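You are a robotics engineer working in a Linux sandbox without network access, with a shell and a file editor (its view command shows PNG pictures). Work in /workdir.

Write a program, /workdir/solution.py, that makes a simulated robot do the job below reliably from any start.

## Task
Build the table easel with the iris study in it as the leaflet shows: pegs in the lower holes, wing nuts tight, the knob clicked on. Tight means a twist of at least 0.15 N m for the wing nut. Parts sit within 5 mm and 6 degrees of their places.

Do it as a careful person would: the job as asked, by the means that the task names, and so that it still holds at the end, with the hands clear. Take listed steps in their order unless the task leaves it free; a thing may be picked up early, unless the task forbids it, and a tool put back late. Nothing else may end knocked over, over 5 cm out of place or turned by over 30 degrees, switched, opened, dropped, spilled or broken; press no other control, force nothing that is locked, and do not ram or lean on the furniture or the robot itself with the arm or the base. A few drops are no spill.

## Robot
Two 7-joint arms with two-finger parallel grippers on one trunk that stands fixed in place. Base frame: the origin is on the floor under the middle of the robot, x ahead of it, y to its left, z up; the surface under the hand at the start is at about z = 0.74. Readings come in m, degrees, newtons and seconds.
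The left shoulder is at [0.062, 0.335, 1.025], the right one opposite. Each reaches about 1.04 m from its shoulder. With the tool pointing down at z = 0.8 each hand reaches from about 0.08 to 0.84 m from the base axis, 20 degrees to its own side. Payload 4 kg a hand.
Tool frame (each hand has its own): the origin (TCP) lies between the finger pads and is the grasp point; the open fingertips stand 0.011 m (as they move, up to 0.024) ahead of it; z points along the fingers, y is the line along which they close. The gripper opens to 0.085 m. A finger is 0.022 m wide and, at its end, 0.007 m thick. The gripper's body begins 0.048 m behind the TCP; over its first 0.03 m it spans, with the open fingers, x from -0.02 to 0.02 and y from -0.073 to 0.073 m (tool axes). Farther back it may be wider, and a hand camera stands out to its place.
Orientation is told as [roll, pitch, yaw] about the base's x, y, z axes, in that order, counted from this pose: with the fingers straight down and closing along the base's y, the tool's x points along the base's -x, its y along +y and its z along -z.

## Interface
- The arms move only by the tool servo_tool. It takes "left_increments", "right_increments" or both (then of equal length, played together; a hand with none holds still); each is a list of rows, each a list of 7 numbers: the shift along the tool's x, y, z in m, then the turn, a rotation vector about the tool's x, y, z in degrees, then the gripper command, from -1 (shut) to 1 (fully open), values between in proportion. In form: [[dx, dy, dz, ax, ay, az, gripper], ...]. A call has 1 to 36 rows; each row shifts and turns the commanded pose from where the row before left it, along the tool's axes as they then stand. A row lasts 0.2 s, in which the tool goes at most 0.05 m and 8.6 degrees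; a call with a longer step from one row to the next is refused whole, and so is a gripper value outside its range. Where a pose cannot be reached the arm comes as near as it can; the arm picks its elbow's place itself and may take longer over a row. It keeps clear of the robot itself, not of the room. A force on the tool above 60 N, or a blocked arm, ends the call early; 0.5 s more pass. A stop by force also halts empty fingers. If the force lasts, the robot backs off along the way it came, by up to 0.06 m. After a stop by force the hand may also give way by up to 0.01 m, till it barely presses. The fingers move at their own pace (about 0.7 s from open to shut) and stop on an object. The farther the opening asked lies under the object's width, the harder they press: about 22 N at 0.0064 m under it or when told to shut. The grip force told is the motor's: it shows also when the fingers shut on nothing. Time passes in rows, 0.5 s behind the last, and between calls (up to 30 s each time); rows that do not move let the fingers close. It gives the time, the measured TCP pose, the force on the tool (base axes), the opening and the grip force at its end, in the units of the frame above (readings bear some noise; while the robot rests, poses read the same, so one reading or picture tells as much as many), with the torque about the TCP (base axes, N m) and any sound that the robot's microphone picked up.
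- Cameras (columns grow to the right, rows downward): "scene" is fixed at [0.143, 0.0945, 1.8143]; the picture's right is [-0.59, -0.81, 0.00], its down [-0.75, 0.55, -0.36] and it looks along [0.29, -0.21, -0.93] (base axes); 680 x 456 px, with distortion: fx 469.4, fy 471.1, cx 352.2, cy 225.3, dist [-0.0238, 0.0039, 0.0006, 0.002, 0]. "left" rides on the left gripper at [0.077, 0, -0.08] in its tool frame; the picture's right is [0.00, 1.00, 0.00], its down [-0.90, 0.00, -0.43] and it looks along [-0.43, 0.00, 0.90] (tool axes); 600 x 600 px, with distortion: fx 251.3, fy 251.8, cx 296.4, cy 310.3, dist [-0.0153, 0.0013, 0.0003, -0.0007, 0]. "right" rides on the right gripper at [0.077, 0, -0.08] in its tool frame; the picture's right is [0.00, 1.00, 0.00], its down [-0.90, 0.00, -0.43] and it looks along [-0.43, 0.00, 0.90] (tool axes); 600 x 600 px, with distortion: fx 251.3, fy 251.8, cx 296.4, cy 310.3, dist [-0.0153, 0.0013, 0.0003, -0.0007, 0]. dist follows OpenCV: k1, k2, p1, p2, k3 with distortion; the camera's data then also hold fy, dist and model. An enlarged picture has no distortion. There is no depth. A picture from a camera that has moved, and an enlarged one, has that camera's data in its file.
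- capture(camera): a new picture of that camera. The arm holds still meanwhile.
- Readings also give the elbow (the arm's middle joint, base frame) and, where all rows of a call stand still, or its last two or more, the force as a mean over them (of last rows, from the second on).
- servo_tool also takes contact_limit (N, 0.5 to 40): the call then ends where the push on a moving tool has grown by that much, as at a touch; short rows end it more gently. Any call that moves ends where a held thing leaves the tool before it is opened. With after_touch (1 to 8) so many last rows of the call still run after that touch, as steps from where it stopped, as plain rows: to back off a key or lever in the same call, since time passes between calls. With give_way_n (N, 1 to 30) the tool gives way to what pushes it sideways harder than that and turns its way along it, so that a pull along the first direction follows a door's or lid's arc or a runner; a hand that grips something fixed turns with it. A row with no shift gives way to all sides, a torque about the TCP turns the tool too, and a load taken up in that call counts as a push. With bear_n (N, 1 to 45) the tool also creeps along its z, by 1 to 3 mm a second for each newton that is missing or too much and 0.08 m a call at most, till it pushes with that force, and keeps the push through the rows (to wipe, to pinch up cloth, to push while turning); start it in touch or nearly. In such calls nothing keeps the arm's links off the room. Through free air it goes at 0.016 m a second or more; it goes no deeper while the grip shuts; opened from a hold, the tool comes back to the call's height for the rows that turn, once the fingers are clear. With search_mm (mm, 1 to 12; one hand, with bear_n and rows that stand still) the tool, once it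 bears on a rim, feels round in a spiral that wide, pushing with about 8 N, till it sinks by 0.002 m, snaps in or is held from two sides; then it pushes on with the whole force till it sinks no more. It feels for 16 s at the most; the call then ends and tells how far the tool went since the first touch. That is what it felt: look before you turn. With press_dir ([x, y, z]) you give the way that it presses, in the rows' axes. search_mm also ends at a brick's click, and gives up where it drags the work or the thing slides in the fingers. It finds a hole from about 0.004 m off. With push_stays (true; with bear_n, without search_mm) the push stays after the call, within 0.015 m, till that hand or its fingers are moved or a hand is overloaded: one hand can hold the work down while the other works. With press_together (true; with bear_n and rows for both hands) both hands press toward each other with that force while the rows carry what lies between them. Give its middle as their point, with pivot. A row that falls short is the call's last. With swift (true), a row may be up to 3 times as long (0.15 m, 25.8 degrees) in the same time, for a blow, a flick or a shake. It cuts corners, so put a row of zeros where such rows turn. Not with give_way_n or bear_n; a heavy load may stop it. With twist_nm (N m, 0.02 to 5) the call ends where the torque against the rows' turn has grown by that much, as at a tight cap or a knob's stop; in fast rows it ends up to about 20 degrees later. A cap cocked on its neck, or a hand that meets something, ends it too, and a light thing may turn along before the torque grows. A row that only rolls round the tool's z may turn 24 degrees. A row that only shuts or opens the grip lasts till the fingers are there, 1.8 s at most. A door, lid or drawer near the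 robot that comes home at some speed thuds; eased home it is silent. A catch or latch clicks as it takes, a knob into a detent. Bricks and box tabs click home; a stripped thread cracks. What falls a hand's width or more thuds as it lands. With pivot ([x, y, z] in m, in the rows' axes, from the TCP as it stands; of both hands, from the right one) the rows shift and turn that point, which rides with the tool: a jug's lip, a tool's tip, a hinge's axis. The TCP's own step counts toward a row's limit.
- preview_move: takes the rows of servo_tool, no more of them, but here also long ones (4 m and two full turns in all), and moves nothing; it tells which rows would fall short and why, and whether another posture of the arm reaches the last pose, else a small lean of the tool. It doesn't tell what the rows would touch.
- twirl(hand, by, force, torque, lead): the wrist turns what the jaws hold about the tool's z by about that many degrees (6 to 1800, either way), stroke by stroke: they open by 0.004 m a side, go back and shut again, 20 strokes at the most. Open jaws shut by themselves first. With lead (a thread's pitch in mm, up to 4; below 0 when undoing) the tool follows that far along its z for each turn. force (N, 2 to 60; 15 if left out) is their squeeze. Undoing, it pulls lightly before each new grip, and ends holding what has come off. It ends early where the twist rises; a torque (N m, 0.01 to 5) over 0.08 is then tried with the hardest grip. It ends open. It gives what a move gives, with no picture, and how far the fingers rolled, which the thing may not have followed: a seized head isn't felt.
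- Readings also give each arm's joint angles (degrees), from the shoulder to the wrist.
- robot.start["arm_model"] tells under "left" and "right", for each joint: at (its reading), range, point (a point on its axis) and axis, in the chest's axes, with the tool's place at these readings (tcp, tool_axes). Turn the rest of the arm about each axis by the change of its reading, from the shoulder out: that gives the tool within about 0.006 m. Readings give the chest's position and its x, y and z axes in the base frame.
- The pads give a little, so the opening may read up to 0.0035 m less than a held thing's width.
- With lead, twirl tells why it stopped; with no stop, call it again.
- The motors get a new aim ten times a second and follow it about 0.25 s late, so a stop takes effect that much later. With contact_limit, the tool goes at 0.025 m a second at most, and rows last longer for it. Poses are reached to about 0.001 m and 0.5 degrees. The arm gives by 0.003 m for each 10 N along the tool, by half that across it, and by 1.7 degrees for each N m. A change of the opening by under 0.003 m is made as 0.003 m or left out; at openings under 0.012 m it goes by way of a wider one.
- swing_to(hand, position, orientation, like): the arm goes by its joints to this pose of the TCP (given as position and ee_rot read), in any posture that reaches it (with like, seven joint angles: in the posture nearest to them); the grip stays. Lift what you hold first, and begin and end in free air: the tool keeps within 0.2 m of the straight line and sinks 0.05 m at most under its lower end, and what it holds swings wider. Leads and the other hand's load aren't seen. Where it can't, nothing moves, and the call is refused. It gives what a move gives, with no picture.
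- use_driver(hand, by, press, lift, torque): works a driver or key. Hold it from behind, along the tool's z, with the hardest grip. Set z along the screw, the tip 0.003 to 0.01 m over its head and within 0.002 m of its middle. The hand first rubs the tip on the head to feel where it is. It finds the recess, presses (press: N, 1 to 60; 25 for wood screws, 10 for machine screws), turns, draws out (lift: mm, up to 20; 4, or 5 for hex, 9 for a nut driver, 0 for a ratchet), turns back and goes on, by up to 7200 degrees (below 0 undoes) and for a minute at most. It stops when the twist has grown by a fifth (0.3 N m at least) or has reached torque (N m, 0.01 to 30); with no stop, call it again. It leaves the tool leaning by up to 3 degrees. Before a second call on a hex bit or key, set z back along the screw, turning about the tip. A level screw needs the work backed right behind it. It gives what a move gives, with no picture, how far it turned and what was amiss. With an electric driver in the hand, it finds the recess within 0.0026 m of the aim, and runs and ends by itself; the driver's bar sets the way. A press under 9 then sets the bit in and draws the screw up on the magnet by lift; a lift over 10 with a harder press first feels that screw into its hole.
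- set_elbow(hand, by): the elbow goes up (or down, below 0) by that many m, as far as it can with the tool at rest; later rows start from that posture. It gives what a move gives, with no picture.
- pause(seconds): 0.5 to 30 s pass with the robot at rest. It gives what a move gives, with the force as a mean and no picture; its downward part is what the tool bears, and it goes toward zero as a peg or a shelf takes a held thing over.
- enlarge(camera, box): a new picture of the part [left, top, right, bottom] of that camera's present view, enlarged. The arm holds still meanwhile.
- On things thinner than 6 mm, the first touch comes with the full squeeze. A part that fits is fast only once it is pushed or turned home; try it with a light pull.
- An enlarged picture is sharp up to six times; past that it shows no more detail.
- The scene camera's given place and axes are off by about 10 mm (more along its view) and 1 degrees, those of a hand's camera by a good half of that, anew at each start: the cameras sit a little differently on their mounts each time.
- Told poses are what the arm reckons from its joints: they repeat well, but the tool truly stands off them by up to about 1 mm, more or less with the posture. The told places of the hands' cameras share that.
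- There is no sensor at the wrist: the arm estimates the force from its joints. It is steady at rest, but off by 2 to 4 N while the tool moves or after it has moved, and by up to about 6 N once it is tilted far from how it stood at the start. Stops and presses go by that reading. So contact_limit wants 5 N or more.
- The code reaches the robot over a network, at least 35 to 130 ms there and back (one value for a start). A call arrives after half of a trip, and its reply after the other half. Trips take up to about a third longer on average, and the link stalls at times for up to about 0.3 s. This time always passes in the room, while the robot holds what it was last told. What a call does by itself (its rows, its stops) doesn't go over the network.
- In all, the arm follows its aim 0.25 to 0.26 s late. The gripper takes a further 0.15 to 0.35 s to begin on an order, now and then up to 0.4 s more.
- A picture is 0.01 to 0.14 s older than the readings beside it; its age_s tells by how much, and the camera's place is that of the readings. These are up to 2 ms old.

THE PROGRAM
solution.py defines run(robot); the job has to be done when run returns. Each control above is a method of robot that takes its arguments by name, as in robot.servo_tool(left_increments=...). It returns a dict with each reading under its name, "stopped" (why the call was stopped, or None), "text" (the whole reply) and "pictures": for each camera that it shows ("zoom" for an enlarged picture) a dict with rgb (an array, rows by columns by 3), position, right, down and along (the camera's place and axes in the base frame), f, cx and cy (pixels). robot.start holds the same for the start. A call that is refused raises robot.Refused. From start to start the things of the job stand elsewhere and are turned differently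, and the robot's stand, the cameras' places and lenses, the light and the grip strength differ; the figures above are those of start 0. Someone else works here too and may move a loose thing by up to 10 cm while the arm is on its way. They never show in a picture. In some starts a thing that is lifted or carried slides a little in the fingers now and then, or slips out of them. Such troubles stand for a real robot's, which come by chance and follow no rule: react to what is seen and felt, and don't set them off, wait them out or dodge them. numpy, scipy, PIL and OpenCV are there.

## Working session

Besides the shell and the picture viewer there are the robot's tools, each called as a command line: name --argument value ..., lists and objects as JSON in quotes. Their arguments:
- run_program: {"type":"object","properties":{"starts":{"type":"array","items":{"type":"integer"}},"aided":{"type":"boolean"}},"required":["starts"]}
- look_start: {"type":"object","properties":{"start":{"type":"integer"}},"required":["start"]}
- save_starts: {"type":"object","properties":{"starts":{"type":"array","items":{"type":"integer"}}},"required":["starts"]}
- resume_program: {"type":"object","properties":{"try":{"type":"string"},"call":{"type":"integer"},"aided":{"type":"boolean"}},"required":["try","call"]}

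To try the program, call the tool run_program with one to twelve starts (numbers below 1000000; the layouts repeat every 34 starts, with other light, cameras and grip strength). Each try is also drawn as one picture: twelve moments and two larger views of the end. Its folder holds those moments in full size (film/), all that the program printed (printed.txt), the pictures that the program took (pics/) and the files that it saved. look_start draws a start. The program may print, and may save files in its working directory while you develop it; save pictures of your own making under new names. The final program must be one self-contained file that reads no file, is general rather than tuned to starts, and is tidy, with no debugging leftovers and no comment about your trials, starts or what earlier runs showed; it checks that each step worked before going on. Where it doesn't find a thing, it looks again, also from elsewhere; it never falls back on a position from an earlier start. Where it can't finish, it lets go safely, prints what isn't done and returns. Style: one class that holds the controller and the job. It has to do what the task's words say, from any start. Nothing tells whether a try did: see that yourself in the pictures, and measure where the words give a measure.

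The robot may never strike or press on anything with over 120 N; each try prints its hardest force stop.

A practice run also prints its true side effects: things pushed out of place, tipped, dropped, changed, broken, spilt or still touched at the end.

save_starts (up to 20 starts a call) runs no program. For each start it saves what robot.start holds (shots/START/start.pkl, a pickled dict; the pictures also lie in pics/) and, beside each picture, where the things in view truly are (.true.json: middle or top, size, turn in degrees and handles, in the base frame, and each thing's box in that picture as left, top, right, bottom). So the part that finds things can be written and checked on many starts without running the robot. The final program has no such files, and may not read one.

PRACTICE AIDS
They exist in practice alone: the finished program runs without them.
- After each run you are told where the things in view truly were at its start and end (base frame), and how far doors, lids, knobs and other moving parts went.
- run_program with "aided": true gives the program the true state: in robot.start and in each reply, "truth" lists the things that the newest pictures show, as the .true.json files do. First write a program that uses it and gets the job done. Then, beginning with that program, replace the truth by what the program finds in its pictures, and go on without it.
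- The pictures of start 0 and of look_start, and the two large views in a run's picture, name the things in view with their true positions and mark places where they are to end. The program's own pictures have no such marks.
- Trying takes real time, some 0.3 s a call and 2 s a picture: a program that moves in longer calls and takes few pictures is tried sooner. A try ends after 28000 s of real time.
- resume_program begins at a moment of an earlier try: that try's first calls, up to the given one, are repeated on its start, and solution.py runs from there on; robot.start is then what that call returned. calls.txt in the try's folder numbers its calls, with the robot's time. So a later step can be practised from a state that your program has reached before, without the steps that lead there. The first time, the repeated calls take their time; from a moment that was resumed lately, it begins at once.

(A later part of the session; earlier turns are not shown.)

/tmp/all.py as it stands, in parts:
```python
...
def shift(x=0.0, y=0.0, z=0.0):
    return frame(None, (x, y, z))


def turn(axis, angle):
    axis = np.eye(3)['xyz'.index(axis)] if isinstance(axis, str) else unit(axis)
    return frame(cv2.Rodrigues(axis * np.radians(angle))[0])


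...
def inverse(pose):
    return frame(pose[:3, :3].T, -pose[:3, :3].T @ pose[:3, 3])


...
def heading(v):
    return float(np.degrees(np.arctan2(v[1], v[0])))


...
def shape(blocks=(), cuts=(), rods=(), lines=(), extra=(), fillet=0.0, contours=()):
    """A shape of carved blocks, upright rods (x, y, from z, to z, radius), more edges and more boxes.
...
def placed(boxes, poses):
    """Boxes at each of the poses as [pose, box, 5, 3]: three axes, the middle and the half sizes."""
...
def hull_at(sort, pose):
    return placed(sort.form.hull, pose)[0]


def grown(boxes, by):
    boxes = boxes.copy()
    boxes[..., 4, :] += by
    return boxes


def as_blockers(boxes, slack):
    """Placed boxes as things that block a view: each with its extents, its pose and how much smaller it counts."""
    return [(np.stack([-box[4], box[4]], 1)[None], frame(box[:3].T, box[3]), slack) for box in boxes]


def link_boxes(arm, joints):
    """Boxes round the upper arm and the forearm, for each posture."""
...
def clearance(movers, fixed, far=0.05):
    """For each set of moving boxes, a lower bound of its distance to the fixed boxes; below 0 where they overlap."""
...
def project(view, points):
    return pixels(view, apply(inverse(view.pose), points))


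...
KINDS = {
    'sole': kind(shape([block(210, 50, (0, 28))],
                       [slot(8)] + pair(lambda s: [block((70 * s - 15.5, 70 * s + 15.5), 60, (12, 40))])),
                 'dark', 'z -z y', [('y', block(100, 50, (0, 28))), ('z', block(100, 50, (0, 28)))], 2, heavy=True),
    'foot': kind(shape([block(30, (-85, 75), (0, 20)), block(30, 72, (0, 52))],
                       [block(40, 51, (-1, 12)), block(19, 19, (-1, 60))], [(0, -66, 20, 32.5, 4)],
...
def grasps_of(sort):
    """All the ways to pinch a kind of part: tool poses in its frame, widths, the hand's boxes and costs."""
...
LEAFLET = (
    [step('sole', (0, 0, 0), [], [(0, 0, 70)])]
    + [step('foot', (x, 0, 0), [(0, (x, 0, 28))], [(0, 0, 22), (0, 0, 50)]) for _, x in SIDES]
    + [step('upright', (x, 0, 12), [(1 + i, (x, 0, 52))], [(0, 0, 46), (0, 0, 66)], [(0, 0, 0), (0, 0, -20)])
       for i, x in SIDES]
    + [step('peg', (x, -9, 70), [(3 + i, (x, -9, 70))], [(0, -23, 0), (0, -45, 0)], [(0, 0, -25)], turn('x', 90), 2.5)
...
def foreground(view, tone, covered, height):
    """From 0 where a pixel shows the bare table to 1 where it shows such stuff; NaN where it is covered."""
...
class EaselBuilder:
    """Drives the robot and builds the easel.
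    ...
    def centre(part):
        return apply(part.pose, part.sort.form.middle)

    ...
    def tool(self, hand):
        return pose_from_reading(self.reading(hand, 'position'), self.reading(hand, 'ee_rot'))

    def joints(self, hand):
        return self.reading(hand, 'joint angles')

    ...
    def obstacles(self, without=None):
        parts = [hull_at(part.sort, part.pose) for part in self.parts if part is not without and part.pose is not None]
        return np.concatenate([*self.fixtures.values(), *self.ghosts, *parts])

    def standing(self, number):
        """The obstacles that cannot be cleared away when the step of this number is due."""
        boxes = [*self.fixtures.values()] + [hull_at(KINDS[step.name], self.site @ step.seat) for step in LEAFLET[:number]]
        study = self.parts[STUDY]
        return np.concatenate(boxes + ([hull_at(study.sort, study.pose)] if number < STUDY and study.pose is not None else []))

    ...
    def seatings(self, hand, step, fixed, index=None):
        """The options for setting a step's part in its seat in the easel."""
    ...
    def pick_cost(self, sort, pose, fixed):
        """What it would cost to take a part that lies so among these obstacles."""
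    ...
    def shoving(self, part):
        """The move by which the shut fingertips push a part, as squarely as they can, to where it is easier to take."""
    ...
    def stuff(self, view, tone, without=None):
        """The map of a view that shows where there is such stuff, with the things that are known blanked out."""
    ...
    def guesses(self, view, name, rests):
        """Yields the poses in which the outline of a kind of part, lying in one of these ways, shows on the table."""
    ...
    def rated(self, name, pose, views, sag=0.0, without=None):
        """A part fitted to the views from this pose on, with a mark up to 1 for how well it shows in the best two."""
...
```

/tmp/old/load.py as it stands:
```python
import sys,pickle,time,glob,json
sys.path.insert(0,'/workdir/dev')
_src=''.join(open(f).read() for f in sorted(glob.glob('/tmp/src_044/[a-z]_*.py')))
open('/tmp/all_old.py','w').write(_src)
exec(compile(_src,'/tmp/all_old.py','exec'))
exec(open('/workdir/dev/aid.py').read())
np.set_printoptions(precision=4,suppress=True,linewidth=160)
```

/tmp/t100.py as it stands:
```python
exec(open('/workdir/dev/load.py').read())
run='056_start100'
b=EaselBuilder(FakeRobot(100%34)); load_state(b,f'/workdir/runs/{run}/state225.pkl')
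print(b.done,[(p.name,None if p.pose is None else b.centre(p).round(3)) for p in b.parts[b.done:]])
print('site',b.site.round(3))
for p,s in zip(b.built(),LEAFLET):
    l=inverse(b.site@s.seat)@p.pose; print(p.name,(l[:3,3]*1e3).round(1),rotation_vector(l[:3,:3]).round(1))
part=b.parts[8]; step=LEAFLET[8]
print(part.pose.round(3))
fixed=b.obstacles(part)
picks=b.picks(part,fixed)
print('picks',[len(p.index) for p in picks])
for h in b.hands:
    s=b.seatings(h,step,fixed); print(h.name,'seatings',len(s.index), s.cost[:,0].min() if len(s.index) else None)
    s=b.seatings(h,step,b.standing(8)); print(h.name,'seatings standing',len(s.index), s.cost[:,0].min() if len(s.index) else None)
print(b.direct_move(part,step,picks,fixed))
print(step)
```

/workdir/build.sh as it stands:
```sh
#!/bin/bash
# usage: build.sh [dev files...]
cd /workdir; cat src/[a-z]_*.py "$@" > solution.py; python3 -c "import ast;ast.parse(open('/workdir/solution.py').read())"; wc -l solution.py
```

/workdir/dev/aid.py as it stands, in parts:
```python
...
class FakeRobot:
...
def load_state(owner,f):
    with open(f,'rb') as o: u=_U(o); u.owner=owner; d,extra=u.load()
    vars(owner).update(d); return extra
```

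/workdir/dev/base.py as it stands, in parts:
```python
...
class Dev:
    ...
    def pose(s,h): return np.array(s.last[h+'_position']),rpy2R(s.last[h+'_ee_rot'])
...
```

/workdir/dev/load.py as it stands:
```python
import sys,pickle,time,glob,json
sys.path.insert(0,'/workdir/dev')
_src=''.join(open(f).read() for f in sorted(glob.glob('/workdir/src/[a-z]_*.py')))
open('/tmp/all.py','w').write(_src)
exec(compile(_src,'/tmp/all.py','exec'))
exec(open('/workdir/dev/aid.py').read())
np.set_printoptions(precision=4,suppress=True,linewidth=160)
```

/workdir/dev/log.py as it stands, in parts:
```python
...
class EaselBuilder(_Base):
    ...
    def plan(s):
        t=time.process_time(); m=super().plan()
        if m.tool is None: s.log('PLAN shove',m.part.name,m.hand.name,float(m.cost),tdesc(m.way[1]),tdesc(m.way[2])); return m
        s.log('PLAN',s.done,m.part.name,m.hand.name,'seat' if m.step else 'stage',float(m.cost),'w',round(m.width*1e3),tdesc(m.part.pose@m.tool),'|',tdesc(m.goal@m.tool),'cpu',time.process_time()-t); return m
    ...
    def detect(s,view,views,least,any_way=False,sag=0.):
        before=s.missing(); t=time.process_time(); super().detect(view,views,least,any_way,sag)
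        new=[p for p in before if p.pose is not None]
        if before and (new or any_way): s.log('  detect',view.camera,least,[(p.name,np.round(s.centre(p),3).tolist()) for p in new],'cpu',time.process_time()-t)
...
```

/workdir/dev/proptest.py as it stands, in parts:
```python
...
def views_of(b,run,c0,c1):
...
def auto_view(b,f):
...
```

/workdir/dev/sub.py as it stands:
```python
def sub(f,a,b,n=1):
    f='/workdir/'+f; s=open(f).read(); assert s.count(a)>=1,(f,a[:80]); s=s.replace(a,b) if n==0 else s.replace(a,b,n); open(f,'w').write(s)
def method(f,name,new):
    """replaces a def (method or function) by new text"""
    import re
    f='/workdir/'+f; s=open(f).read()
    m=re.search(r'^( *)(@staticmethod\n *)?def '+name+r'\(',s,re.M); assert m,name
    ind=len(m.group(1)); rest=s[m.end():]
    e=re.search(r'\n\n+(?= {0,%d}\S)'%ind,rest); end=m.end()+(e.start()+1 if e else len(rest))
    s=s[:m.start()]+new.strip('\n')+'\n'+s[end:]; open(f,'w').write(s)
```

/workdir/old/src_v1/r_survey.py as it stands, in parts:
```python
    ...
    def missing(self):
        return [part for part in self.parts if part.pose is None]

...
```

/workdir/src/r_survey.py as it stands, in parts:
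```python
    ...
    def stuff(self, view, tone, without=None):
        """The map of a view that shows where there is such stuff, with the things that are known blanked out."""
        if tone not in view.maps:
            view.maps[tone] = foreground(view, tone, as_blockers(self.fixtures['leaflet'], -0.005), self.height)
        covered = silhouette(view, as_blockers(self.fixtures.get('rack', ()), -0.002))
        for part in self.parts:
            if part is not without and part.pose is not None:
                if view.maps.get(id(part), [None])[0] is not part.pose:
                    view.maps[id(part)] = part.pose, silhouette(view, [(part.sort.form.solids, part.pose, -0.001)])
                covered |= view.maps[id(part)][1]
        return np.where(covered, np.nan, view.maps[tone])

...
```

```bash
cd /workdir; export OMP_NUM_THREADS=1; cat >> /tmp/t100.py <<'EOF'
g=grasps_of(part.sort)
for h,pk in zip(b.hands,picks):
    s=b.seatings(h,step,fixed)
    print(h.name,'common',len(np.intersect1d(s.index,pk.index)))
    for i in np.argsort(s.cost[:,0]+g.cost[s.index])[:12]:
        k=s.index[i]; q=s.joints[i]; ok=np.isfinite(s.cost[i])
        links=link_boxes(h.arm,q[ok])[:,1:]
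        t=s.pose[i]@g.tool[k]
        print(k,round(g.cost[k],2),s.cost[i][:3].round(2),round(g.width[k],3),t[:3,3].round(3),t[:3,2].round(2),g.tool[k][:3,2].round(2),g.tool[k][:3,3].round(3),'clr',{n:clearance(links,f).max().round(3) for n,f in b.fixtures.items()},clearance(links,fixed).round(3), k in pk.index)
print(np.round(g.tool[picks[1].index][:,:3,2],1)[::12], g.width[picks[1].index][::12])
EOF
python3 /tmp/t100.py | tail -62 | cut -c1-260
```

```text
 [-0.399 -0.917  0.    -0.482]
 [ 0.     0.     1.     0.74 ]
 [ 0.     0.     0.     1.   ]]
picks [5, 381]
left seatings 1 2.2430873684733843
left seatings standing 1 2.28583020271598
right seatings 56 0.7574698789205279
right seatings standing 66 0.7574698789205279
None
namespace(name='ledge', seat=array([[1.   , 0.   , 0.   , 0.   ],
       [0.   , 1.   , 0.   , 0.   ],
       [0.   , 0.   , 1.   , 0.077],
       [0.   , 0.   , 0.   , 1.   ]]), leads=array([[0.   , 0.   , 0.142],
       [0.   , 0.   , 0.162]]), slack=0.005, mates=[(3, array([-0.07,  0.  ,  0.19])), (4, array([0.07, 0.  , 0.19]))], sights=array([], dtype=float64), mouth=array([0.  , 0.  , 0.19]))
left common 0
2521 1.99 [2.24 2.28 2.54] 0.016 [ 0.532 -0.148  0.825] [ 0. -1.  0.] [0.5  0.87 0.  ] [-0.101 -0.03   0.008] clr {'robot': np.float64(0.05), 'leaflet': np.float64(0.05), 'wall': np.float64(0.05), 'rack': np.float64(0.05)} [0.05 0.05 0.05 0.05 0.05 0.05 0.05 0
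right common 0
90 0.02 [0.76 1.06 1.07] 0.016 [ 0.463 -0.233  0.825] [-0.26  0.97  0.  ] [-0.26 -0.97  0.  ] [0.001 0.008 0.008] clr {'robot': np.float64(0.05), 'leaflet': np.float64(0.05), 'wall': np.float64(0.05), 'rack': np.float64(0.05)} [0.05 0.05 0.05 0.05 0.05 0.05 0.
91 0.02 [0.76 1.06 1.07] 0.016 [ 0.463 -0.233  0.825] [-0.26  0.97  0.  ] [-0.26 -0.97  0.  ] [0.001 0.008 0.008] clr {'robot': np.float64(0.05), 'leaflet': np.float64(0.05), 'wall': np.float64(0.05), 'rack': np.float64(0.05)} [0.05 0.05 0.05 0.05 0.05 0.05 0.
200 0.04 [0.79 1.09 1.11] 0.016 [ 0.473 -0.227  0.825] [-0.26  0.97  0.  ] [-0.26 -0.97  0.  ] [-0.011  0.008  0.008] clr {'robot': np.float64(0.05), 'leaflet': np.float64(0.05), 'wall': np.float64(0.05), 'rack': np.float64(0.05)} [0.05 0.05 0.05 0.05 0.05 0.0
201 0.04 [0.79 1.09 1.11] 0.016 [ 0.473 -0.227  0.825] [-0.26  0.97  0.  ] [-0.26 -0.97  0.  ] [-0.011  0.008  0.008] clr {'robot': np.float64(0.05), 'leaflet': np.float64(0.05), 'wall': np.float64(0.05), 'rack': np.float64(0.05)} [0.05 0.05 0.05 0.05 0.05 0.0
292 0.07 [0.76 0.9  1.06] 0.016 [ 0.479 -0.224  0.825] [-0.  1. -0.] [-0.5  -0.87  0.  ] [-0.017  0.008  0.008] clr {'robot': np.float64(0.05), 'leaflet': np.float64(0.05), 'wall': np.float64(0.05), 'rack': np.float64(0.05)} [0.05 0.05 0.05 0.05 0.05 0.05 0.05
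293 0.07 [0.76 0.9  1.06] 0.016 [ 0.479 -0.224  0.825] [-0.  1. -0.] [-0.5  -0.87  0.  ] [-0.017  0.008  0.008] clr {'robot': np.float64(0.05), 'leaflet': np.float64(0.05), 'wall': np.float64(0.05), 'rack': np.float64(0.05)} [0.05 0.05 0.05 0.05 0.05 0.05 0.05
431 0.15 [0.76 0.89 1.06] 0.016 [ 0.489 -0.218  0.825] [-0.  1. -0.] [-0.5  -0.87  0.  ] [-0.029  0.008  0.008] clr {'robot': np.float64(0.05), 'leaflet': np.float64(0.05), 'wall': np.float64(0.05), 'rack': np.float64(0.05)} [0.05 0.05 0.05 0.05 0.05 0.05 0.05
430 0.15 [0.76 0.89 1.06] 0.016 [ 0.489 -0.218  0.825] [-0.  1. -0.] [-0.5  -0.87  0.  ] [-0.029  0.008  0.008] clr {'robot': np.float64(0.05), 'leaflet': np.float64(0.05), 'wall': np.float64(0.05), 'rack': np.float64(0.05)} [0.05 0.05 0.05 0.05 0.05 0.05 0.05
341 0.09 [0.83 1.13 1.14] 0.016 [ 0.484 -0.221  0.825] [-0.26  0.97  0.  ] [-0.26 -0.97  0.  ] [-0.023  0.008  0.008] clr {'robot': np.float64(0.05), 'leaflet': np.float64(0.05), 'wall': np.float64(0.05), 'rack': np.float64(0.05)} [0.05 0.05 0.05 0.05 0.05 0.0
340 0.09 [0.83 1.13 1.14] 0.016 [ 0.484 -0.221  0.825] [-0.26  0.97  0.  ] [-0.26 -0.97  0.  ] [-0.023  0.008  0.008] clr {'robot': np.float64(0.05), 'leaflet': np.float64(0.05), 'wall': np.float64(0.05), 'rack': np.float64(0.05)} [0.05 0.05 0.05 0.05 0.05 0.0
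4 0.0 [1.01 1.31 1.36] 0.016 [ 0.458 -0.225  0.825] [-0.26  0.97  0.  ] [-0.26 -0.97  0.  ] [ 0.001 -0.001  0.008] clr {'robot': np.float64(0.05), 'leaflet': np.float64(0.05), 'wall': np.float64(0.05), 'rack': np.float64(0.05)} [0.05 0.05 0.05 0.05 0.05 0.05 0
5 0.0 [1.01 1.31 1.36] 0.016 [ 0.458 -0.225  0.825] [-0.26  0.97  0.  ] [-0.26 -0.97  0.  ] [ 0.001 -0.001  0.008] clr {'robot': np.float64(0.05), 'leaflet': np.float64(0.05), 'wall': np.float64(0.05), 'rack': np.float64(0.05)} [0.05 0.05 0.05 0.05 0.05 0.05 0
[[-0.   0.  -1. ]
 [-0.   0.  -1. ]
 [-0.3  0.  -1. ]
 [-0.3  0.  -1. ]
 [-0.   0.  -1. ]
 [-0.3  0.  -1. ]
 [ 0.3  0.  -1. ]
 [-0.5  0.  -0.9]
 [-0.3  0.  -1. ]
 [ 0.9  0.  -0.5]
 [ 0.5  0.  -0.9]
 [ 0.3  0.  -1. ]
 [-0.   0.  -1. ]
 [-0.   0.  -1. ]
 [ 0.7  0.  -0.7]
 [ 0.3  0.  -1. ]
 [-0.9  0.  -0.5]
 [ 0.5  0.  -0.9]
 [-0.   0.  -1. ]
 [ 0.3  0.  -1. ]
 [-0.9  0.  -0.5]
 [ 0.5  0.  -0.9]
 [ 0.7  0.  -0.7]
 [ 0.5  0.  -0.9]
 [-0.3  0.  -1. ]
 [ 0.5  0.  -0.9]
 [ 0.3  0.  -1. ]
 [ 0.5  0.  -0.9]
 [ 0.9  0.  -0.5]
 [-0.3  0.  -1. ]
 [ 0.3  0.  -1. ]
 [-0.  -0.5 -0.9]] [0.058 0.058 0.058 0.058 0.058 0.058 0.058 0.058 0.058 0.058 0.058 0.058 0.058 0.058 0.058 0.058 0.058 0.058 0.058 0.058 0.058 0.058 0.058 0.058 0.058 0.058
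 0.058 0.058 0.058 0.058 0.058 0.041]
```

```bash
cd /workdir; export OMP_NUM_THREADS=1; cat > /tmp/t100b.py <<'EOF'
exec(open('/workdir/dev/load.py').read())
run='056_start100'
b=EaselBuilder(FakeRobot(100%34)); load_state(b,f'/workdir/runs/{run}/state225.pkl')
part=b.parts[8]; step=LEAFLET[8]; g=grasps_of(part.sort)
fixed=b.obstacles(part)
site0=b.site.copy()
def show(tag,fx):
    for h in b.hands:
        s=b.seatings(h,step,fx); w=g.width[s.index]; m=w>0.02
        print(tag,h.name,len(s.index),'wide',m.sum(),[(int(k),round(g.cost[k]+c,1),g.tool[k][:3,2].round(1).tolist(),g.tool[k][:3,3].round(3).tolist()) for k,c in zip(s.index[m],s.cost[m,0])][:8])
show('now',fixed); show('standing',b.standing(8))
for name in b.fixtures:
    show('without '+name,np.concatenate([v for k,v in b.fixtures.items() if k!=name]+[hull_at(KINDS[s.name],b.site@s.seat) for s in LEAFLET[:8]]))
b.site=shift(*site0[:2,3],b.height)@turn('z',heading(site0[:3,0])); show('level',b.standing(8))
for x,y,a in [(.5,-.1,-90),(.5,-.2,-120),(.46,-.225,-140),(.46,-.225,-160)]:
    b.site=shift(x,y,b.height)@turn('z',a); show(f'{x,y,a}',b.standing(8))
EOF
python3 /tmp/t100b.py | cut -c1-420; grep -h "PLAN 8 ledge" runs/05[46]_start*/printed.txt | cut -c1-170
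```

```text
now left 1 wide 0 []
now right 56 wide 0 []
standing left 1 wide 0 []
standing right 66 wide 0 []
without robot left 10 wide 0 []
without robot right 66 wide 0 []
without leaflet left 2 wide 0 []
without leaflet right 66 wide 0 []
without wall left 2 wide 0 []
without wall right 66 wide 0 []
without rack left 10 wide 0 []
without rack right 66 wide 0 []
level left 1 wide 0 []
level right 66 wide 0 []
(0.5, -0.1, -90) left 47 wide 47 [(787, np.float64(1.2), [1.0, 0.0, 0.0], [-0.06, -0.011, 0.008]), (1063, np.float64(1.4), [1.0, 0.0, 0.0], [-0.072, -0.011, 0.008]), (1100, np.float64(1.0), [1.0, 0.0, -0.3], [-0.059, -0.011, 0.018]), (1101, np.float64(1.3), [1.0, 0.0, -0.3], [-0.059, -0.011, 0.018]), (1313, np.float64(1.6), [1.0, 0.0, 0.0], [-0.084, -0.011, 0.008]), (1476, np.float64(1.2), [1.0, 0.0, -0.3], [-0.071, 
(0.5, -0.1, -90) right 48 wide 48 [(840, np.float64(1.3), [-1.0, 0.0, 0.0], [0.062, -0.011, 0.008]), (1128, np.float64(1.5), [-1.0, 0.0, 0.0], [0.074, -0.011, 0.008]), (1152, np.float64(1.2), [-1.0, 0.0, -0.3], [0.061, -0.011, 0.018]), (1153, np.float64(1.0), [-1.0, 0.0, -0.3], [0.061, -0.011, 0.018]), (1380, np.float64(1.6), [-1.0, 0.0, 0.0], [0.086, -0.011, 0.008]), (1540, np.float64(1.4), [-1.0, 0.0, -0.3], [0.073
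(0.5, -0.2, -120) left 10 wide 3 [(2499, np.float64(3.0), [0.7, 0.0, -0.7], [-0.09, -0.011, 0.023]), (2575, np.float64(3.8), [0.7, 0.0, -0.7], [-0.078, -0.011, 0.027]), (2679, np.float64(3.4), [0.7, 0.0, -0.7], [-0.09, -0.011, 0.027])]
(0.5, -0.2, -120) right 48 wide 46 [(840, np.float64(1.6), [-1.0, 0.0, 0.0], [0.062, -0.011, 0.008]), (1128, np.float64(1.8), [-1.0, 0.0, 0.0], [0.074, -0.011, 0.008]), (1152, np.float64(1.7), [-1.0, 0.0, -0.3], [0.061, -0.011, 0.018]), (1153, np.float64(1.4), [-1.0, 0.0, -0.3], [0.061, -0.011, 0.018]), (1380, np.float64(2.0), [-1.0, 0.0, 0.0], [0.086, -0.011, 0.008]), (1540, np.float64(1.9), [-1.0, 0.0, -0.3], [0.07
(0.46, -0.225, -140) left 5 wide 0 []
(0.46, -0.225, -140) right 30 wide 0 []
(0.46, -0.225, -160) left 26 wide 26 [(1930, np.float64(5.5), [-0.9, 0.0, -0.5], [0.059, -0.011, 0.021]), (1931, np.float64(5.3), [-0.9, 0.0, -0.5], [0.059, -0.011, 0.021]), (2066, np.float64(4.8), [-0.9, 0.0, -0.5], [0.071, -0.011, 0.021]), (2067, np.float64(4.6), [-0.9, 0.0, -0.5], [0.071, -0.011, 0.021]), (2195, np.float64(5.3), [-0.7, 0.0, -0.7], [0.068, -0.011, 0.023]), (2318, np.float64(5.1), [-0.9, 0.0, -0.5],
(0.46, -0.225, -160) right 76 wide 0 []
[434 #274] PLAN 8 ledge right stage 7.06 w 41 (0.845,-0.239,0.776) tilt 30 dir 4 camup -0.5 | (0.554,-0.077,0.776) tilt 30 dir -50 camup -0.5 cpu 1.16
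[462 #290] PLAN 8 ledge right seat 3.63 w 58 (0.558,-0.091,0.767) tilt 45 dir 40 camup -0.7 | (0.566,0.051,0.845) tilt 45 dir 119 camup -0.7 cpu 0.34
[447 #265] PLAN 8 ledge right seat 3.8 w 58 (0.825,-0.286,0.767) tilt 45 dir -47 camup -0.7 | (0.512,0.012,0.845) tilt 45 dir -60 camup -0.7 cpu 0.84
[467 #290] PLAN 8 ledge right stage 3.99 w 58 (0.799,-0.420,0.763) tilt 15 dir 22 camup 0.3 | (0.722,-0.248,0.763) tilt 15 dir -100 camup 0.3 cpu 1.3
[492 #304] PLAN 8 ledge right seat 3.4 w 58 (0.707,-0.336,0.767) tilt 45 dir 80 camup -0.7 | (0.514,-0.070,0.844) tilt 45 dir -29 camup -0.7 cpu 0.25
[516 #325] PLAN 8 ledge right seat 3.44 w 58 (0.819,-0.226,0.763) tilt 45 dir 19 camup 0.7 | (0.519,-0.037,0.841) tilt 45 dir -47 camup 0.7 cpu 0.94
[415 #269] PLAN 8 ledge right stage 7.03 w 41 (0.902,-0.317,0.774) tilt 45 dir -40 camup 0.7 | (0.662,0.146,0.774) tilt 45 dir 30 camup 0.7 cpu 1.31
[442 #284] PLAN 8 ledge left seat 3.35 w 58 (0.595,0.298,0.763) tilt 45 dir -60 camup 0.7 | (0.538,-0.044,0.841) tilt 45 dir -45 camup 0.7 cpu 0.19
[440 #274] PLAN 8 ledge right seat 3.7 w 58 (0.763,-0.277,0.763) tilt 45 dir 7 camup 0.7 | (0.623,-0.109,0.841) tilt 45 dir 120 camup 0.7 cpu 1.01
[406 #249] PLAN 8 ledge right stage 6.61 w 41 (0.894,-0.354,0.776) tilt 30 dir -30 camup -0.5 | (0.770,-0.317,0.776) tilt 30 dir -30 camup -0.5 cpu 1.03
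[437 #265] PLAN 8 ledge right seat 2.83 w 58 (0.776,-0.339,0.763) tilt 45 dir 60 camup 0.7 | (0.649,-0.201,0.841) tilt 45 dir 105 camup 0.7 cpu 0.1
[598 #380] PLAN 8 ledge right stage 5.78 w 58 (0.890,-0.269,0.764) tilt 30 dir 33 camup -0.5 | (0.430,-0.051,0.764) tilt 30 dir -160 camup -0.5 cpu 1.01
[628 #395] PLAN 8 ledge left seat 4.58 w 58 (0.386,-0.067,0.767) tilt 45 dir 20 camup -0.7 | (0.571,-0.154,0.845) tilt 45 dir -45 camup -0.7 cpu 0.57
[479 #315] PLAN 8 ledge right seat 4.27 w 58 (0.776,-0.337,0.764) tilt 30 dir 43 camup -0.5 | (0.617,-0.115,0.841) tilt 30 dir 129 camup -0.5 cpu 0.42
[413 #251] PLAN 8 ledge left seat 3.66 w 58 (0.878,-0.106,0.763) tilt 45 dir -28 camup 0.7 | (0.488,0.017,0.841) tilt 45 dir 44 camup 0.7 cpu 0.83
[469 #286] PLAN 8 ledge right seat 3.12 w 58 (0.838,-0.291,0.767) tilt 45 dir -60 camup -0.7 | (0.504,0.110,0.845) tilt 45 dir 23 camup -0.7 cpu 0.64
[630 #401] PLAN 8 ledge right stage 7.68 w 41 (0.981,-0.174,0.772) tilt 60 dir 20 camup 0.9 | (0.877,-0.189,0.772) tilt 60 dir 50 camup 0.9 cpu 1.08
[662 #418] PLAN 8 ledge right seat 4.53 w 58 (0.752,-0.083,0.764) tilt 30 dir -40 camup -0.5 | (0.590,-0.067,0.841) tilt 30 dir 134 camup -0.5 cpu 0.11
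[690 #434] PLAN 8 ledge right stage 4.87 w 58 (0.822,-0.120,0.764) tilt 30 dir -28 camup -0.5 | (0.776,-0.062,0.764) tilt 30 dir 20 camup -0.5 cpu 0.4
[724 #448] PLAN 8 ledge right seat 4.57 w 58 (0.697,-0.089,0.764) tilt 30 dir 20 camup -0.5 | (0.590,-0.067,0.841) tilt 30 dir 134 camup -0.5 cpu 0.16
[444 #289] PLAN 8 ledge right stage 5.53 w 58 (0.903,-0.211,0.764) tilt 30 dir 18 camup 0.5 | (0.681,-0.236,0.764) tilt 30 dir -100 camup 0.5 cpu 1.25
[472 #304] PLAN 8 ledge right seat 3.7 w 58 (0.667,-0.317,0.767) tilt 45 dir 80 camup -0.7 | (0.532,0.007,0.844) tilt 45 dir -47 camup -0.7 cpu 0.22
[429 #278] PLAN 8 ledge right stage 5.39 w 58 (0.588,-0.514,0.761) tilt 0 dir 124 camup 0.0 | (0.596,-0.286,0.761) tilt 0 dir -20 camup 0.0 cpu 1.23
[454 #291] PLAN 8 ledge right stage 5.46 w 58 (0.616,-0.553,0.761) tilt 0 dir 125 camup 0.0 | (0.551,-0.269,0.761) tilt 0 dir -20 camup 0.0 cpu 0.48
[471 #303] PLAN 8 ledge right stage 5.47 w 58 (0.591,-0.513,0.761) tilt 0 dir 126 camup -0.0 | (0.596,-0.326,0.761) tilt 0 dir -20 camup -0.0 cpu 0.5
[497 #314] PLAN 8 ledge left seat 5.03 w 58 (0.548,-0.275,0.764) tilt 30 dir -75 camup -0.5 | (0.373,-0.112,0.841) tilt 30 dir 15 camup -0.5 cpu 0.2
[528 #328] PLAN 8 ledge right stage 4.88 w 58 (0.563,-0.325,0.761) tilt 0 dir -75 camup -0.0 | (0.551,-0.269,0.761) tilt 0 dir -20 camup -0.0 cpu 0.57
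[561 #346] PLAN 8 ledge left seat 3.83 w 58 (0.498,-0.250,0.764) tilt 30 dir -20 camup -0.5 | (0.373,-0.112,0.841) tilt 30 dir 15 camup -0.5 cpu 0.3
[664 #410] PLAN 8 ledge right seat 5.34 w 58 (0.797,-0.323,0.764) tilt 30 dir -16 camup -0.5 | (0.632,-0.231,0.841) tilt 30 dir 130 camup -0.5 cpu 0.87
[447 #287] PLAN 8 ledge right stage 6.28 w 58 (0.911,-0.318,0.764) tilt 30 dir 3 camup 0.5 | (0.546,0.075,0.764) tilt 30 dir 60 camup 0.5 cpu 1.57
[475 #304] PLAN 8 ledge left seat 5.36 w 58 (0.602,0.175,0.764) tilt 30 dir -120 camup -0.5 | (0.539,-0.125,0.841) tilt 30 dir -45 camup -0.5 cpu 0.28
[428 #260] PLAN 8 ledge right stage 6.26 w 41 (0.890,-0.172,0.776) tilt 30 dir 18 camup 0.5 | (0.779,-0.024,0.776) tilt 30 dir -10 camup 0.5 cpu 1.16
[456 #276] PLAN 8 ledge right seat 2.51 w 58 (0.768,-0.172,0.761) tilt 60 dir 80 camup 0.9 | (0.537,-0.041,0.838) tilt 60 dir 120 camup 0.9 cpu 0.12
[475 #273] PLAN 8 ledge right stage 5.48 w 58 (0.853,-0.194,0.764) tilt 30 dir -37 camup -0.5 | (0.320,0.034,0.764) tilt 30 dir -40 camup -0.5 cpu 0.29
[504 #288] PLAN 8 ledge right seat 4.5 w 58 (0.430,-0.057,0.763) tilt 45 dir 140 camup 0.7 | (0.582,-0.076,0.840) tilt 45 dir -60 camup 0.7 cpu 0.85
[564 #388] PLAN 8 ledge right stage 6.49 w 58 (0.938,-0.267,0.763) tilt 45 dir -30 camup 0.7 | (0.708,0.024,0.763) tilt 45 dir -40 camup 0.7 cpu 0.79
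[594 #404] PLAN 8 ledge right seat 5.5 w 58 (0.693,0.036,0.764) tilt 30 dir -40 camup -0.5 | (0.641,-0.116,0.842) tilt 30 dir 125 camup -0.5 cpu 0.15
[542 #336] PLAN 8 ledge right stage 7.13 w 58 (0.909,-0.304,0.764) tilt 30 dir 19 camup 0.5 | (0.491,0.039,0.764) tilt 30 dir 40 camup 0.5 cpu 1.55
[571 #353] PLAN 8 ledge left seat 5.38 w 58 (0.608,0.135,0.764) tilt 30 dir -140 camup -0.5 | (0.567,-0.003,0.842) tilt 30 dir -51 camup -0.5 cpu 0.55
[431 #278] PLAN 8 ledge right stage 7.55 w 41 (0.897,-0.228,0.776) tilt 30 dir 9 camup 0.5 | (0.699,-0.064,0.776) tilt 30 dir -10 camup 0.5 cpu 1.21
[458 #294] PLAN 8 ledge right seat 4.65 w 58 (0.685,-0.228,0.764) tilt 30 dir 80 camup -0.5 | (0.373,-0.037,0.841) tilt 30 dir 14 camup -0.5 cpu 0.15
[653 #393] PLAN 8 ledge right stage 8.93 w 41 (0.965,-0.148,0.772) tilt 60 dir 30 camup 0.9 | (0.809,-0.068,0.772) tilt 60 dir 50 camup 0.9 cpu 0.91
[682 #410] PLAN 8 ledge left seat 5.71 w 58 (0.813,-0.046,0.764) tilt 30 dir -39 camup -0.5 | (0.613,0.169,0.841) tilt 30 dir -134 camup -0.5 cpu 0.06
[540 #313] PLAN 8 ledge right stage 5.05 w 58 (0.901,-0.209,0.764) tilt 30 dir 19 camup 0.5 | (0.720,-0.162,0.764) tilt 30 dir 100 camup 0.5 cpu 1.1
[565 #328] PLAN 8 ledge left seat 4.48 w 58 (0.704,-0.073,0.764) tilt 30 dir -80 camup -0.5 | (0.540,0.019,0.842) tilt 30 dir 45 camup -0.5 cpu 0.24
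```

```bash
cd /workdir; export OMP_NUM_THREADS=1; cat > /tmp/t110.py <<'EOF'
import sys
src=open('/workdir/dev/proptest.py').read().split("CASES=")[0]
exec(src)
run='056_start110'
b=EaselBuilder(FakeRobot(110%34)); load_state(b,f'/workdir/runs/{run}/state617.pkl')
nut=np.array([.887,.127,.746]); ims=[]
for c,p,t in views_of(b,run,614,655):
    if c not in (618,627,630,639,647): continue
    v=auto_view(b,p); u=project(v,nut).astype(int)
    st=b.stuff(v,'brass')
    gs=[b.rated('nut',pose,[v]) for pose in b.guesses(v,'nut',KINDS['nut'].rests)]
    print(c,[(b.centre(g).round(3).tolist(),round(g.mark,2),round(g.share,2),round(float(clearance(placed(g.sort.form.hull,g.pose),b.fixtures['leaflet'])[0]),4)) for g in gs if np.linalg.norm(b.centre(g)-nut)<.03])
    r=50; M=np.array([[3,0,150-3*u[0]],[0,3,150-3*u[1]]],float)
    im=cv2.imread(p); s=np.where(np.isnan(st)[...,None],np.array([255,0,0]),np.clip(np.nan_to_num(st),0,1)[...,None]*255*np.ones(3)).astype(np.uint8)
    if s.shape[:2]!=im.shape[:2]: print('shape',s.shape,im.shape)
    ims.append(np.vstack([cv2.warpAffine(im,M,(300,300)),cv2.warpAffine(s,M,(300,300))]))
cv2.imwrite('/tmp/n.png',np.hstack(ims))
EOF
python3 /tmp/t110.py | cut -c1-400; grep -n "def foreground" -A32 src/e_find.py; grep -n "BOARD" src/e_find.py | head
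```

```text
618 [([0.888, 0.126, 0.746], 0.52, 0.5, 0.0009), ([0.887, 0.126, 0.746], 0.12, 0.25, 0.003), ([0.889, 0.113, 0.746], 0.25, 0.19, 0.0136), ([0.889, 0.114, 0.746], 0.24, 0.38, 0.0162), ([0.881, 0.118, 0.749], 0.53, 0.43, 0.0151), ([0.882, 0.119, 0.749], 0.43, 0.38, 0.0149), ([0.88, 0.12, 0.749], 0.43, 0.23, 0.013), ([0.879, 0.118, 0.749], 0.53, 0.54, 0.0141), ([0.883, 0.12, 0.749], 0.52, 0.36, 0.013
627 [([0.889, 0.126, 0.746], 0.42, 0.38, 0.0005), ([0.885, 0.125, 0.746], 0.19, 0.35, 0.0046), ([0.883, 0.119, 0.749], 0.34, 0.06, 0.013), ([0.882, 0.118, 0.749], 0.32, 0.17, 0.0132), ([0.882, 0.119, 0.749], 0.45, 0.29, 0.0147), ([0.883, 0.119, 0.749], 0.38, 0.18, 0.0142), ([0.882, 0.119, 0.749], 0.32, 0.12, 0.0142), ([0.88, 0.118, 0.749], 0.3, 0.24, 0.016), ([0.882, 0.118, 0.749], 0.32, 0.17, 0.0
630 [([0.891, 0.125, 0.746], 0.56, 0.45, -0.0004), ([0.892, 0.127, 0.746], 0.0, 0.15, -0.0009), ([0.889, 0.113, 0.746], 0.32, 0.29, 0.0135), ([0.889, 0.113, 0.746], 0.16, 0.23, 0.0159), ([0.883, 0.118, 0.749], 0.41, 0.29, 0.0143), ([0.883, 0.119, 0.749], 0.41, 0.24, 0.0138), ([0.883, 0.121, 0.749], 0.39, 0.22, 0.01), ([0.881, 0.119, 0.749], 0.36, 0.11, 0.0124), ([0.884, 0.121, 0.749], 0.48, 0.26, 
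639 [([0.887, 0.126, 0.746], 0.37, 0.38, 0.0029), ([0.886, 0.126, 0.746], 0.15, 0.29, 0.0035), ([0.884, 0.12, 0.749], 0.46, 0.3, 0.0115), ([0.885, 0.12, 0.749], 0.53, 0.31, 0.0106), ([0.884, 0.121, 0.749], 0.47, 0.33, 0.012), ([0.884, 0.12, 0.749], 0.44, 0.29, 0.0121), ([0.884, 0.12, 0.749], 0.39, 0.17, 0.012), ([0.885, 0.12, 0.749], 0.49, 0.33, 0.0116), ([0.885, 0.12, 0.749], 0.51, 0.31, 0.0124),
647 [([0.88, 0.125, 0.749], 0.46, 0.26, 0.0125), ([0.879, 0.125, 0.749], 0.21, 0.35, 0.013), ([0.882, 0.125, 0.749], 0.42, 0.12, 0.0083), ([0.882, 0.125, 0.749], 0.35, 0.09, 0.0088), ([0.882, 0.124, 0.749], 0.34, 0.16, 0.0131), ([0.882, 0.125, 0.749], 0.47, 0.2, 0.0119), ([0.881, 0.125, 0.749], 0.4, 0.19, 0.009), ([0.88, 0.125, 0.749], 0.34, 0.12, 0.0094), ([0.879, 0.125, 0.749], 0.14, 0.17, 0.011
30:def foreground(view, tone, covered, height):
31-    """From 0 where a pixel shows the bare table to 1 where it shows such stuff; NaN where it is covered."""
32-    tones = tone_map(view, tone, covered)
33-    width = int(0.1 * view.f / np.linalg.norm(on_plane(view, view.centre, height) - view.pose[:3, 3])) + 9
34-    smooth = cv2.medianBlur(np.nan_to_num(tones, nan=9), 5)
35-    bare = np.minimum(ndimage.grey_opening(smooth, width), np.percentile(smooth, 15) + 0.3)
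36-    return np.clip((tones - bare - 0.12) / 0.28, 0, 1)
37-
38-
39-def violet(view):
40-    """From 0 to 1, how much each pixel looks like an iris; NaN where it is covered."""
41-    if 'violet' not in view.maps:
42-        tones = np.log(cv2.GaussianBlur(view.image.astype(np.float32), (0, 0), 0.7) + 8) @ np.float32((0.5, -1, 0.5))
43-        tones = np.clip((tones - np.median(tones) - 0.06) / 0.15, 0, 1)
44-        view.maps['violet'] = np.where(silhouette(view, view.blockers), np.nan, tones)
45-    return view.maps['violet']
46-
47-
48-def look_up(view, image, seen):
49-    """The image's values at points that are given in the camera's frame; NaN outside of it."""
50-    uv = pixels(view, seen).astype(np.float32).reshape(-1, 2)
51-    rows = np.resize(uv, (len(uv) // 1000 + 1, 1000, 2))
52-    values = cv2.remap(np.asarray(image, np.float32), rows, None, cv2.INTER_NEAREST, borderValue=np.nan)
53-    return values.ravel()[:len(uv)].reshape(seen.shape[:-1])
54-
55-
56-def probes(points, sides):
57-    """Sets of two points on a thing and two beside it, in an order that goes round its sides; each side weighs alike."""
58-    sides = np.array(sides)
59-    counts = np.bincount(sides)[sides]
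60-    rank = np.array([(sides[:i] == side).sum() for i, side in enumerate(sides)])
61-    order = np.argsort(rank, kind='stable')
62-    return Record(points=np.array(points)[order], weights=1 / counts[order] / len(set(sides)))
6:BOARD = shape([block(420, (0, 3), (0, 297))])
7:BOARD_LEAN = turn('x', -30)
168:            rim = BOARD.middle + (out + share * out[::-1]) * np.ptp(BOARD.bounds, axis=1) / 2
169:            points.append(apply(BOARD_LEAN, rim + np.array([[-0.012], [-0.012], [0.014], [0.014]]) * out))
```

View /tmp/n.png

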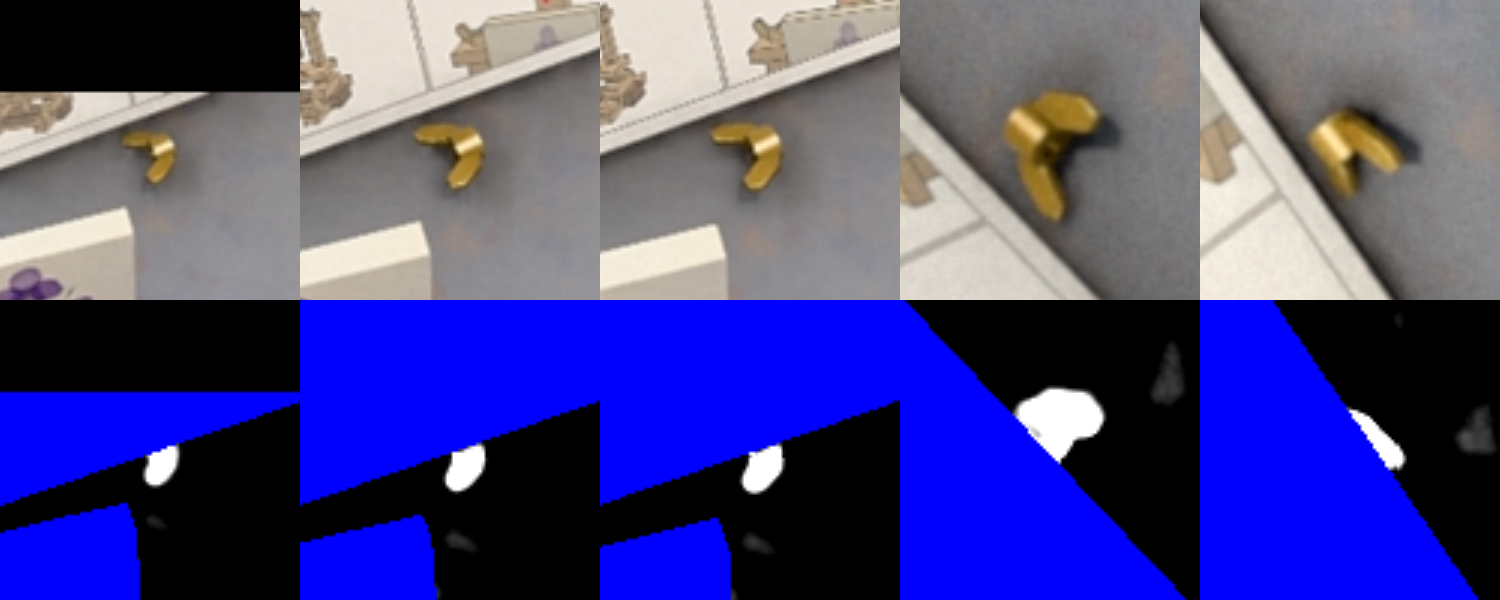

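```bash
cd /workdir; export OMP_NUM_THREADS=1; cat > /tmp/e1.py <<'EOF'
exec(open('/workdir/dev/sub.py').read())
sub('src/r_survey.py',"""            view.maps[tone] = foreground(view, tone, as_blockers(self.fixtures['leaflet'], -0.005), self.height)
""","""            leaflet = as_blockers(self.fixtures['leaflet'], -0.005 if tone == 'paper' else 0.007)
            view.maps[tone] = foreground(view, tone, leaflet, self.height)
""")
EOF
python3 /tmp/e1.py; ./build.sh dev/aid.py dev/log.py; grep -n "def as_blockers" -A6 src/*.py; cat > /tmp/t110c.py <<'EOF'
import sys
src=open('/workdir/dev/proptest.py').read().split("CASES=")[0]
exec(src)
run='056_start110'
b=EaselBuilder(FakeRobot(110%34)); load_state(b,f'/workdir/runs/{run}/state617.pkl')
nut=np.array([.887,.127,.746]); views=[]
for c,p,t in views_of(b,run,614,655):
    v=auto_view(b,p); views=[v,*views[:3]]
    b.detect(v,views,0.72 if len(views)<4 else 0.66,any_way=True)
    if not b.missing(): break
p=b.parts[11]; print(c,p.pose.round(3),p.rolled)
b.ghosts=[]
for i in range(6):
    t=time.time(); m=b.plan()
    if m.tool is None: p=m.part; p.pose=m.goal; p.shoves+=1
    elif m.step: break
    else: m.part.pose=m.goal@inverse(m.lean); m.part.layings+=1
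    print(b.centre(m.part).round(3),time.time()-t)
EOF
python3 /tmp/t110c.py | cut -c1-250
```

```text
3440 solution.py
src/b_arm.py:163:def as_blockers(boxes, slack):
src/b_arm.py-164-    """Placed boxes as things that block a view: each with its extents, its pose and how much smaller it counts."""
src/b_arm.py-165-    return [(np.stack([-box[4], box[4]], 1)[None], frame(box[:3].T, box[3]), slack) for box in boxes]
src/b_arm.py-166-
src/b_arm.py-167-
src/b_arm.py-168-def link_boxes(arm, joints):
src/b_arm.py-169-    """Boxes round the upper arm and the forearm, for each posture."""
629 [[-0.574  0.    -0.819  0.894]
 [-0.819 -0.     0.574  0.121]
 [ 0.     1.     0.     0.746]
 [ 0.     0.     0.     1.   ]] TrueTraceback (most recent call last):
  File "/tmp/t110c.py", line 14, in <module>
    t=time.time(); m=b.plan()
                     ~~~~~~^^
  File "/tmp/all.py", line 1804, in plan
    raise Trouble(f'there is no way to bring the {step.name} to its seat')
Trouble: there is no way to bring the nut to its seat
```

```bash
cd /workdir; export OMP_NUM_THREADS=1; cat > /tmp/t110d.py <<'EOF'
import sys
src=open('/workdir/dev/proptest.py').read().split("CASES=")[0]
exec(src)
run='056_start110'
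b=EaselBuilder(FakeRobot(110%34)); load_state(b,f'/workdir/runs/{run}/state617.pkl')
nut=np.array([.887,.127,.746]); views=[]
for c,p,t in views_of(b,run,614,655):
    v=auto_view(b,p); views=[v,*views[:3]]
    b.detect(v,views,0.72 if len(views)<4 else 0.66,any_way=True)
    if not b.missing(): break
p=b.parts[11]; b.ghosts=[]
import pickle; pickle.dump(p.pose,open('/tmp/nutpose.pkl','wb'))
print('clear',clearance(hull_at(p.sort,p.pose)[None],b.fixtures['leaflet']))
print('pick',b.pick_cost(p.sort,p.pose,b.obstacles(p)))
lf=b.fixtures['leaflet'].copy()
for d in (0.003,0.005,0.008):
    b.fixtures['leaflet']=grown(lf,-d); print(d,'pick',b.pick_cost(p.sort,p.pose,b.obstacles(p)), 'shove',(lambda m:m and m.cost)(b.shoving(p)))
b.fixtures['leaflet']=lf[1:]; print('no leaflet pick',b.pick_cost(p.sort,p.pose,b.obstacles(p)), 'shove',(lambda m:m and m.cost)(b.shoving(p)))
b.fixtures['leaflet']=lf; s=b.parts[13].pose; b.parts[13].pose=None; print('no study pick',b.pick_cost(p.sort,p.pose,b.obstacles(p)), 'shove',(lambda m:m and m.cost)(b.shoving(p)))
b.fixtures['leaflet']=lf[1:]; print('neither pick',b.pick_cost(p.sort,p.pose,b.obstacles(p)))
EOF
python3 /tmp/t110d.py | cut -c1-250; sed -n 130,165p src/d_parts.py
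```

```text
clear [0.0028]
pick inf
0.003 pick inf shove None
0.005 pick inf shove 19.452624056686123
0.008 pick inf shove 19.329681770345523
no leaflet pick 2.4146498196238566 shove 4.687482042972689
no study pick 4.1238076693156955 shove 2.57175817831995
neither pick 2.0841581197834964
    """Yields the pinches, lengthwise, from a gap in a part's top; they serve where a plain one is out of reach."""
    for side in (-1, 1):
        for pinch in corner_pinches(shift(side * x * MM, y * MM, z * MM) @ turn('z', 90), gap * MM):
            yield pinch, width * MM, WEAK


def nut_pinches():
    """Yields the pinches of a wing nut: its boss from above or by its faces, and its wing tips."""
    yield frame(FINGERS_DOWN, (0, 0, 0.0027)), 0.013, 0.0
    for side in (0, 180):
        tips = turn('z', side) @ frame([[0, 1, 0], [0, 0, -1], [-1, 0, 0]], (0, 0, 0.0135))
        for (pitch, depth), lean in itertools.product(((0, 0.0056), (NUT_PITCH, 0.0024)), range(-45, 46, 15)):
            margin = depth / (np.cos(np.radians(lean)) + abs(np.sin(np.radians(lean))))
            yield (tips @ turn('y', lean - pitch) @ shift(np.sign(lean) * (0.011 - margin), 0, margin), 0.034,
                   1.2 + (lean / 35) ** 2 if pitch else abs(lean) / 15)
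        for pinch in corner_pinches(turn('z', side) @ shift(0, 0.00125, 0.0046) @ turn('x', -90), 0.0118):
            yield pinch, 0.0092, WEAK


def grasps_of(sort):
    """All the ways to pinch a kind of part: tool poses in its frame, widths, the hand's boxes and costs."""
    if sort.grasps is not None:
        return sort.grasps
    special = {'nut': nut_pinches(), 'ledge': wall_pinches(74.5, -21.2, 16, 13.6, 41),
               'sole': wall_pinches(33.5, 0, 28, 11, 42)}
    pinches = [*block_pinches(sort), *(pinch for name in special if KINDS[name] is sort for pinch in special[name])]
    found = [(pinch @ shift(0, 0, -fingertip(width)) @ turn('z', flip), width, cost)
             for pinch, width, cost in pinches for flip in (0, 180)]
    tools, widths, costs = map(np.array, zip(*found))
    boxes = np.array([hand_boxes(w, FINGER_ROOM) for w in np.unique(widths)])[np.unique(widths, return_inverse=True)[1]]
    fine = (costs < 4) & (clearance(placed(boxes, tools), placed(sort.form.body, np.eye(4))[0], 0.001) > -0.0003)
    fine = np.nonzero(fine)[0][np.argsort(costs[fine], kind='stable')]
    copies = sort.alike[:max(len(sort.alike) // 2, 1)]
    index = np.repeat(fine, len(copies))
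    sort.grasps = Record(tool=(copies @ tools[fine, None]).reshape(-1, 4, 4), width=widths[index],
                         boxes=boxes[index], cost=costs[index])
```

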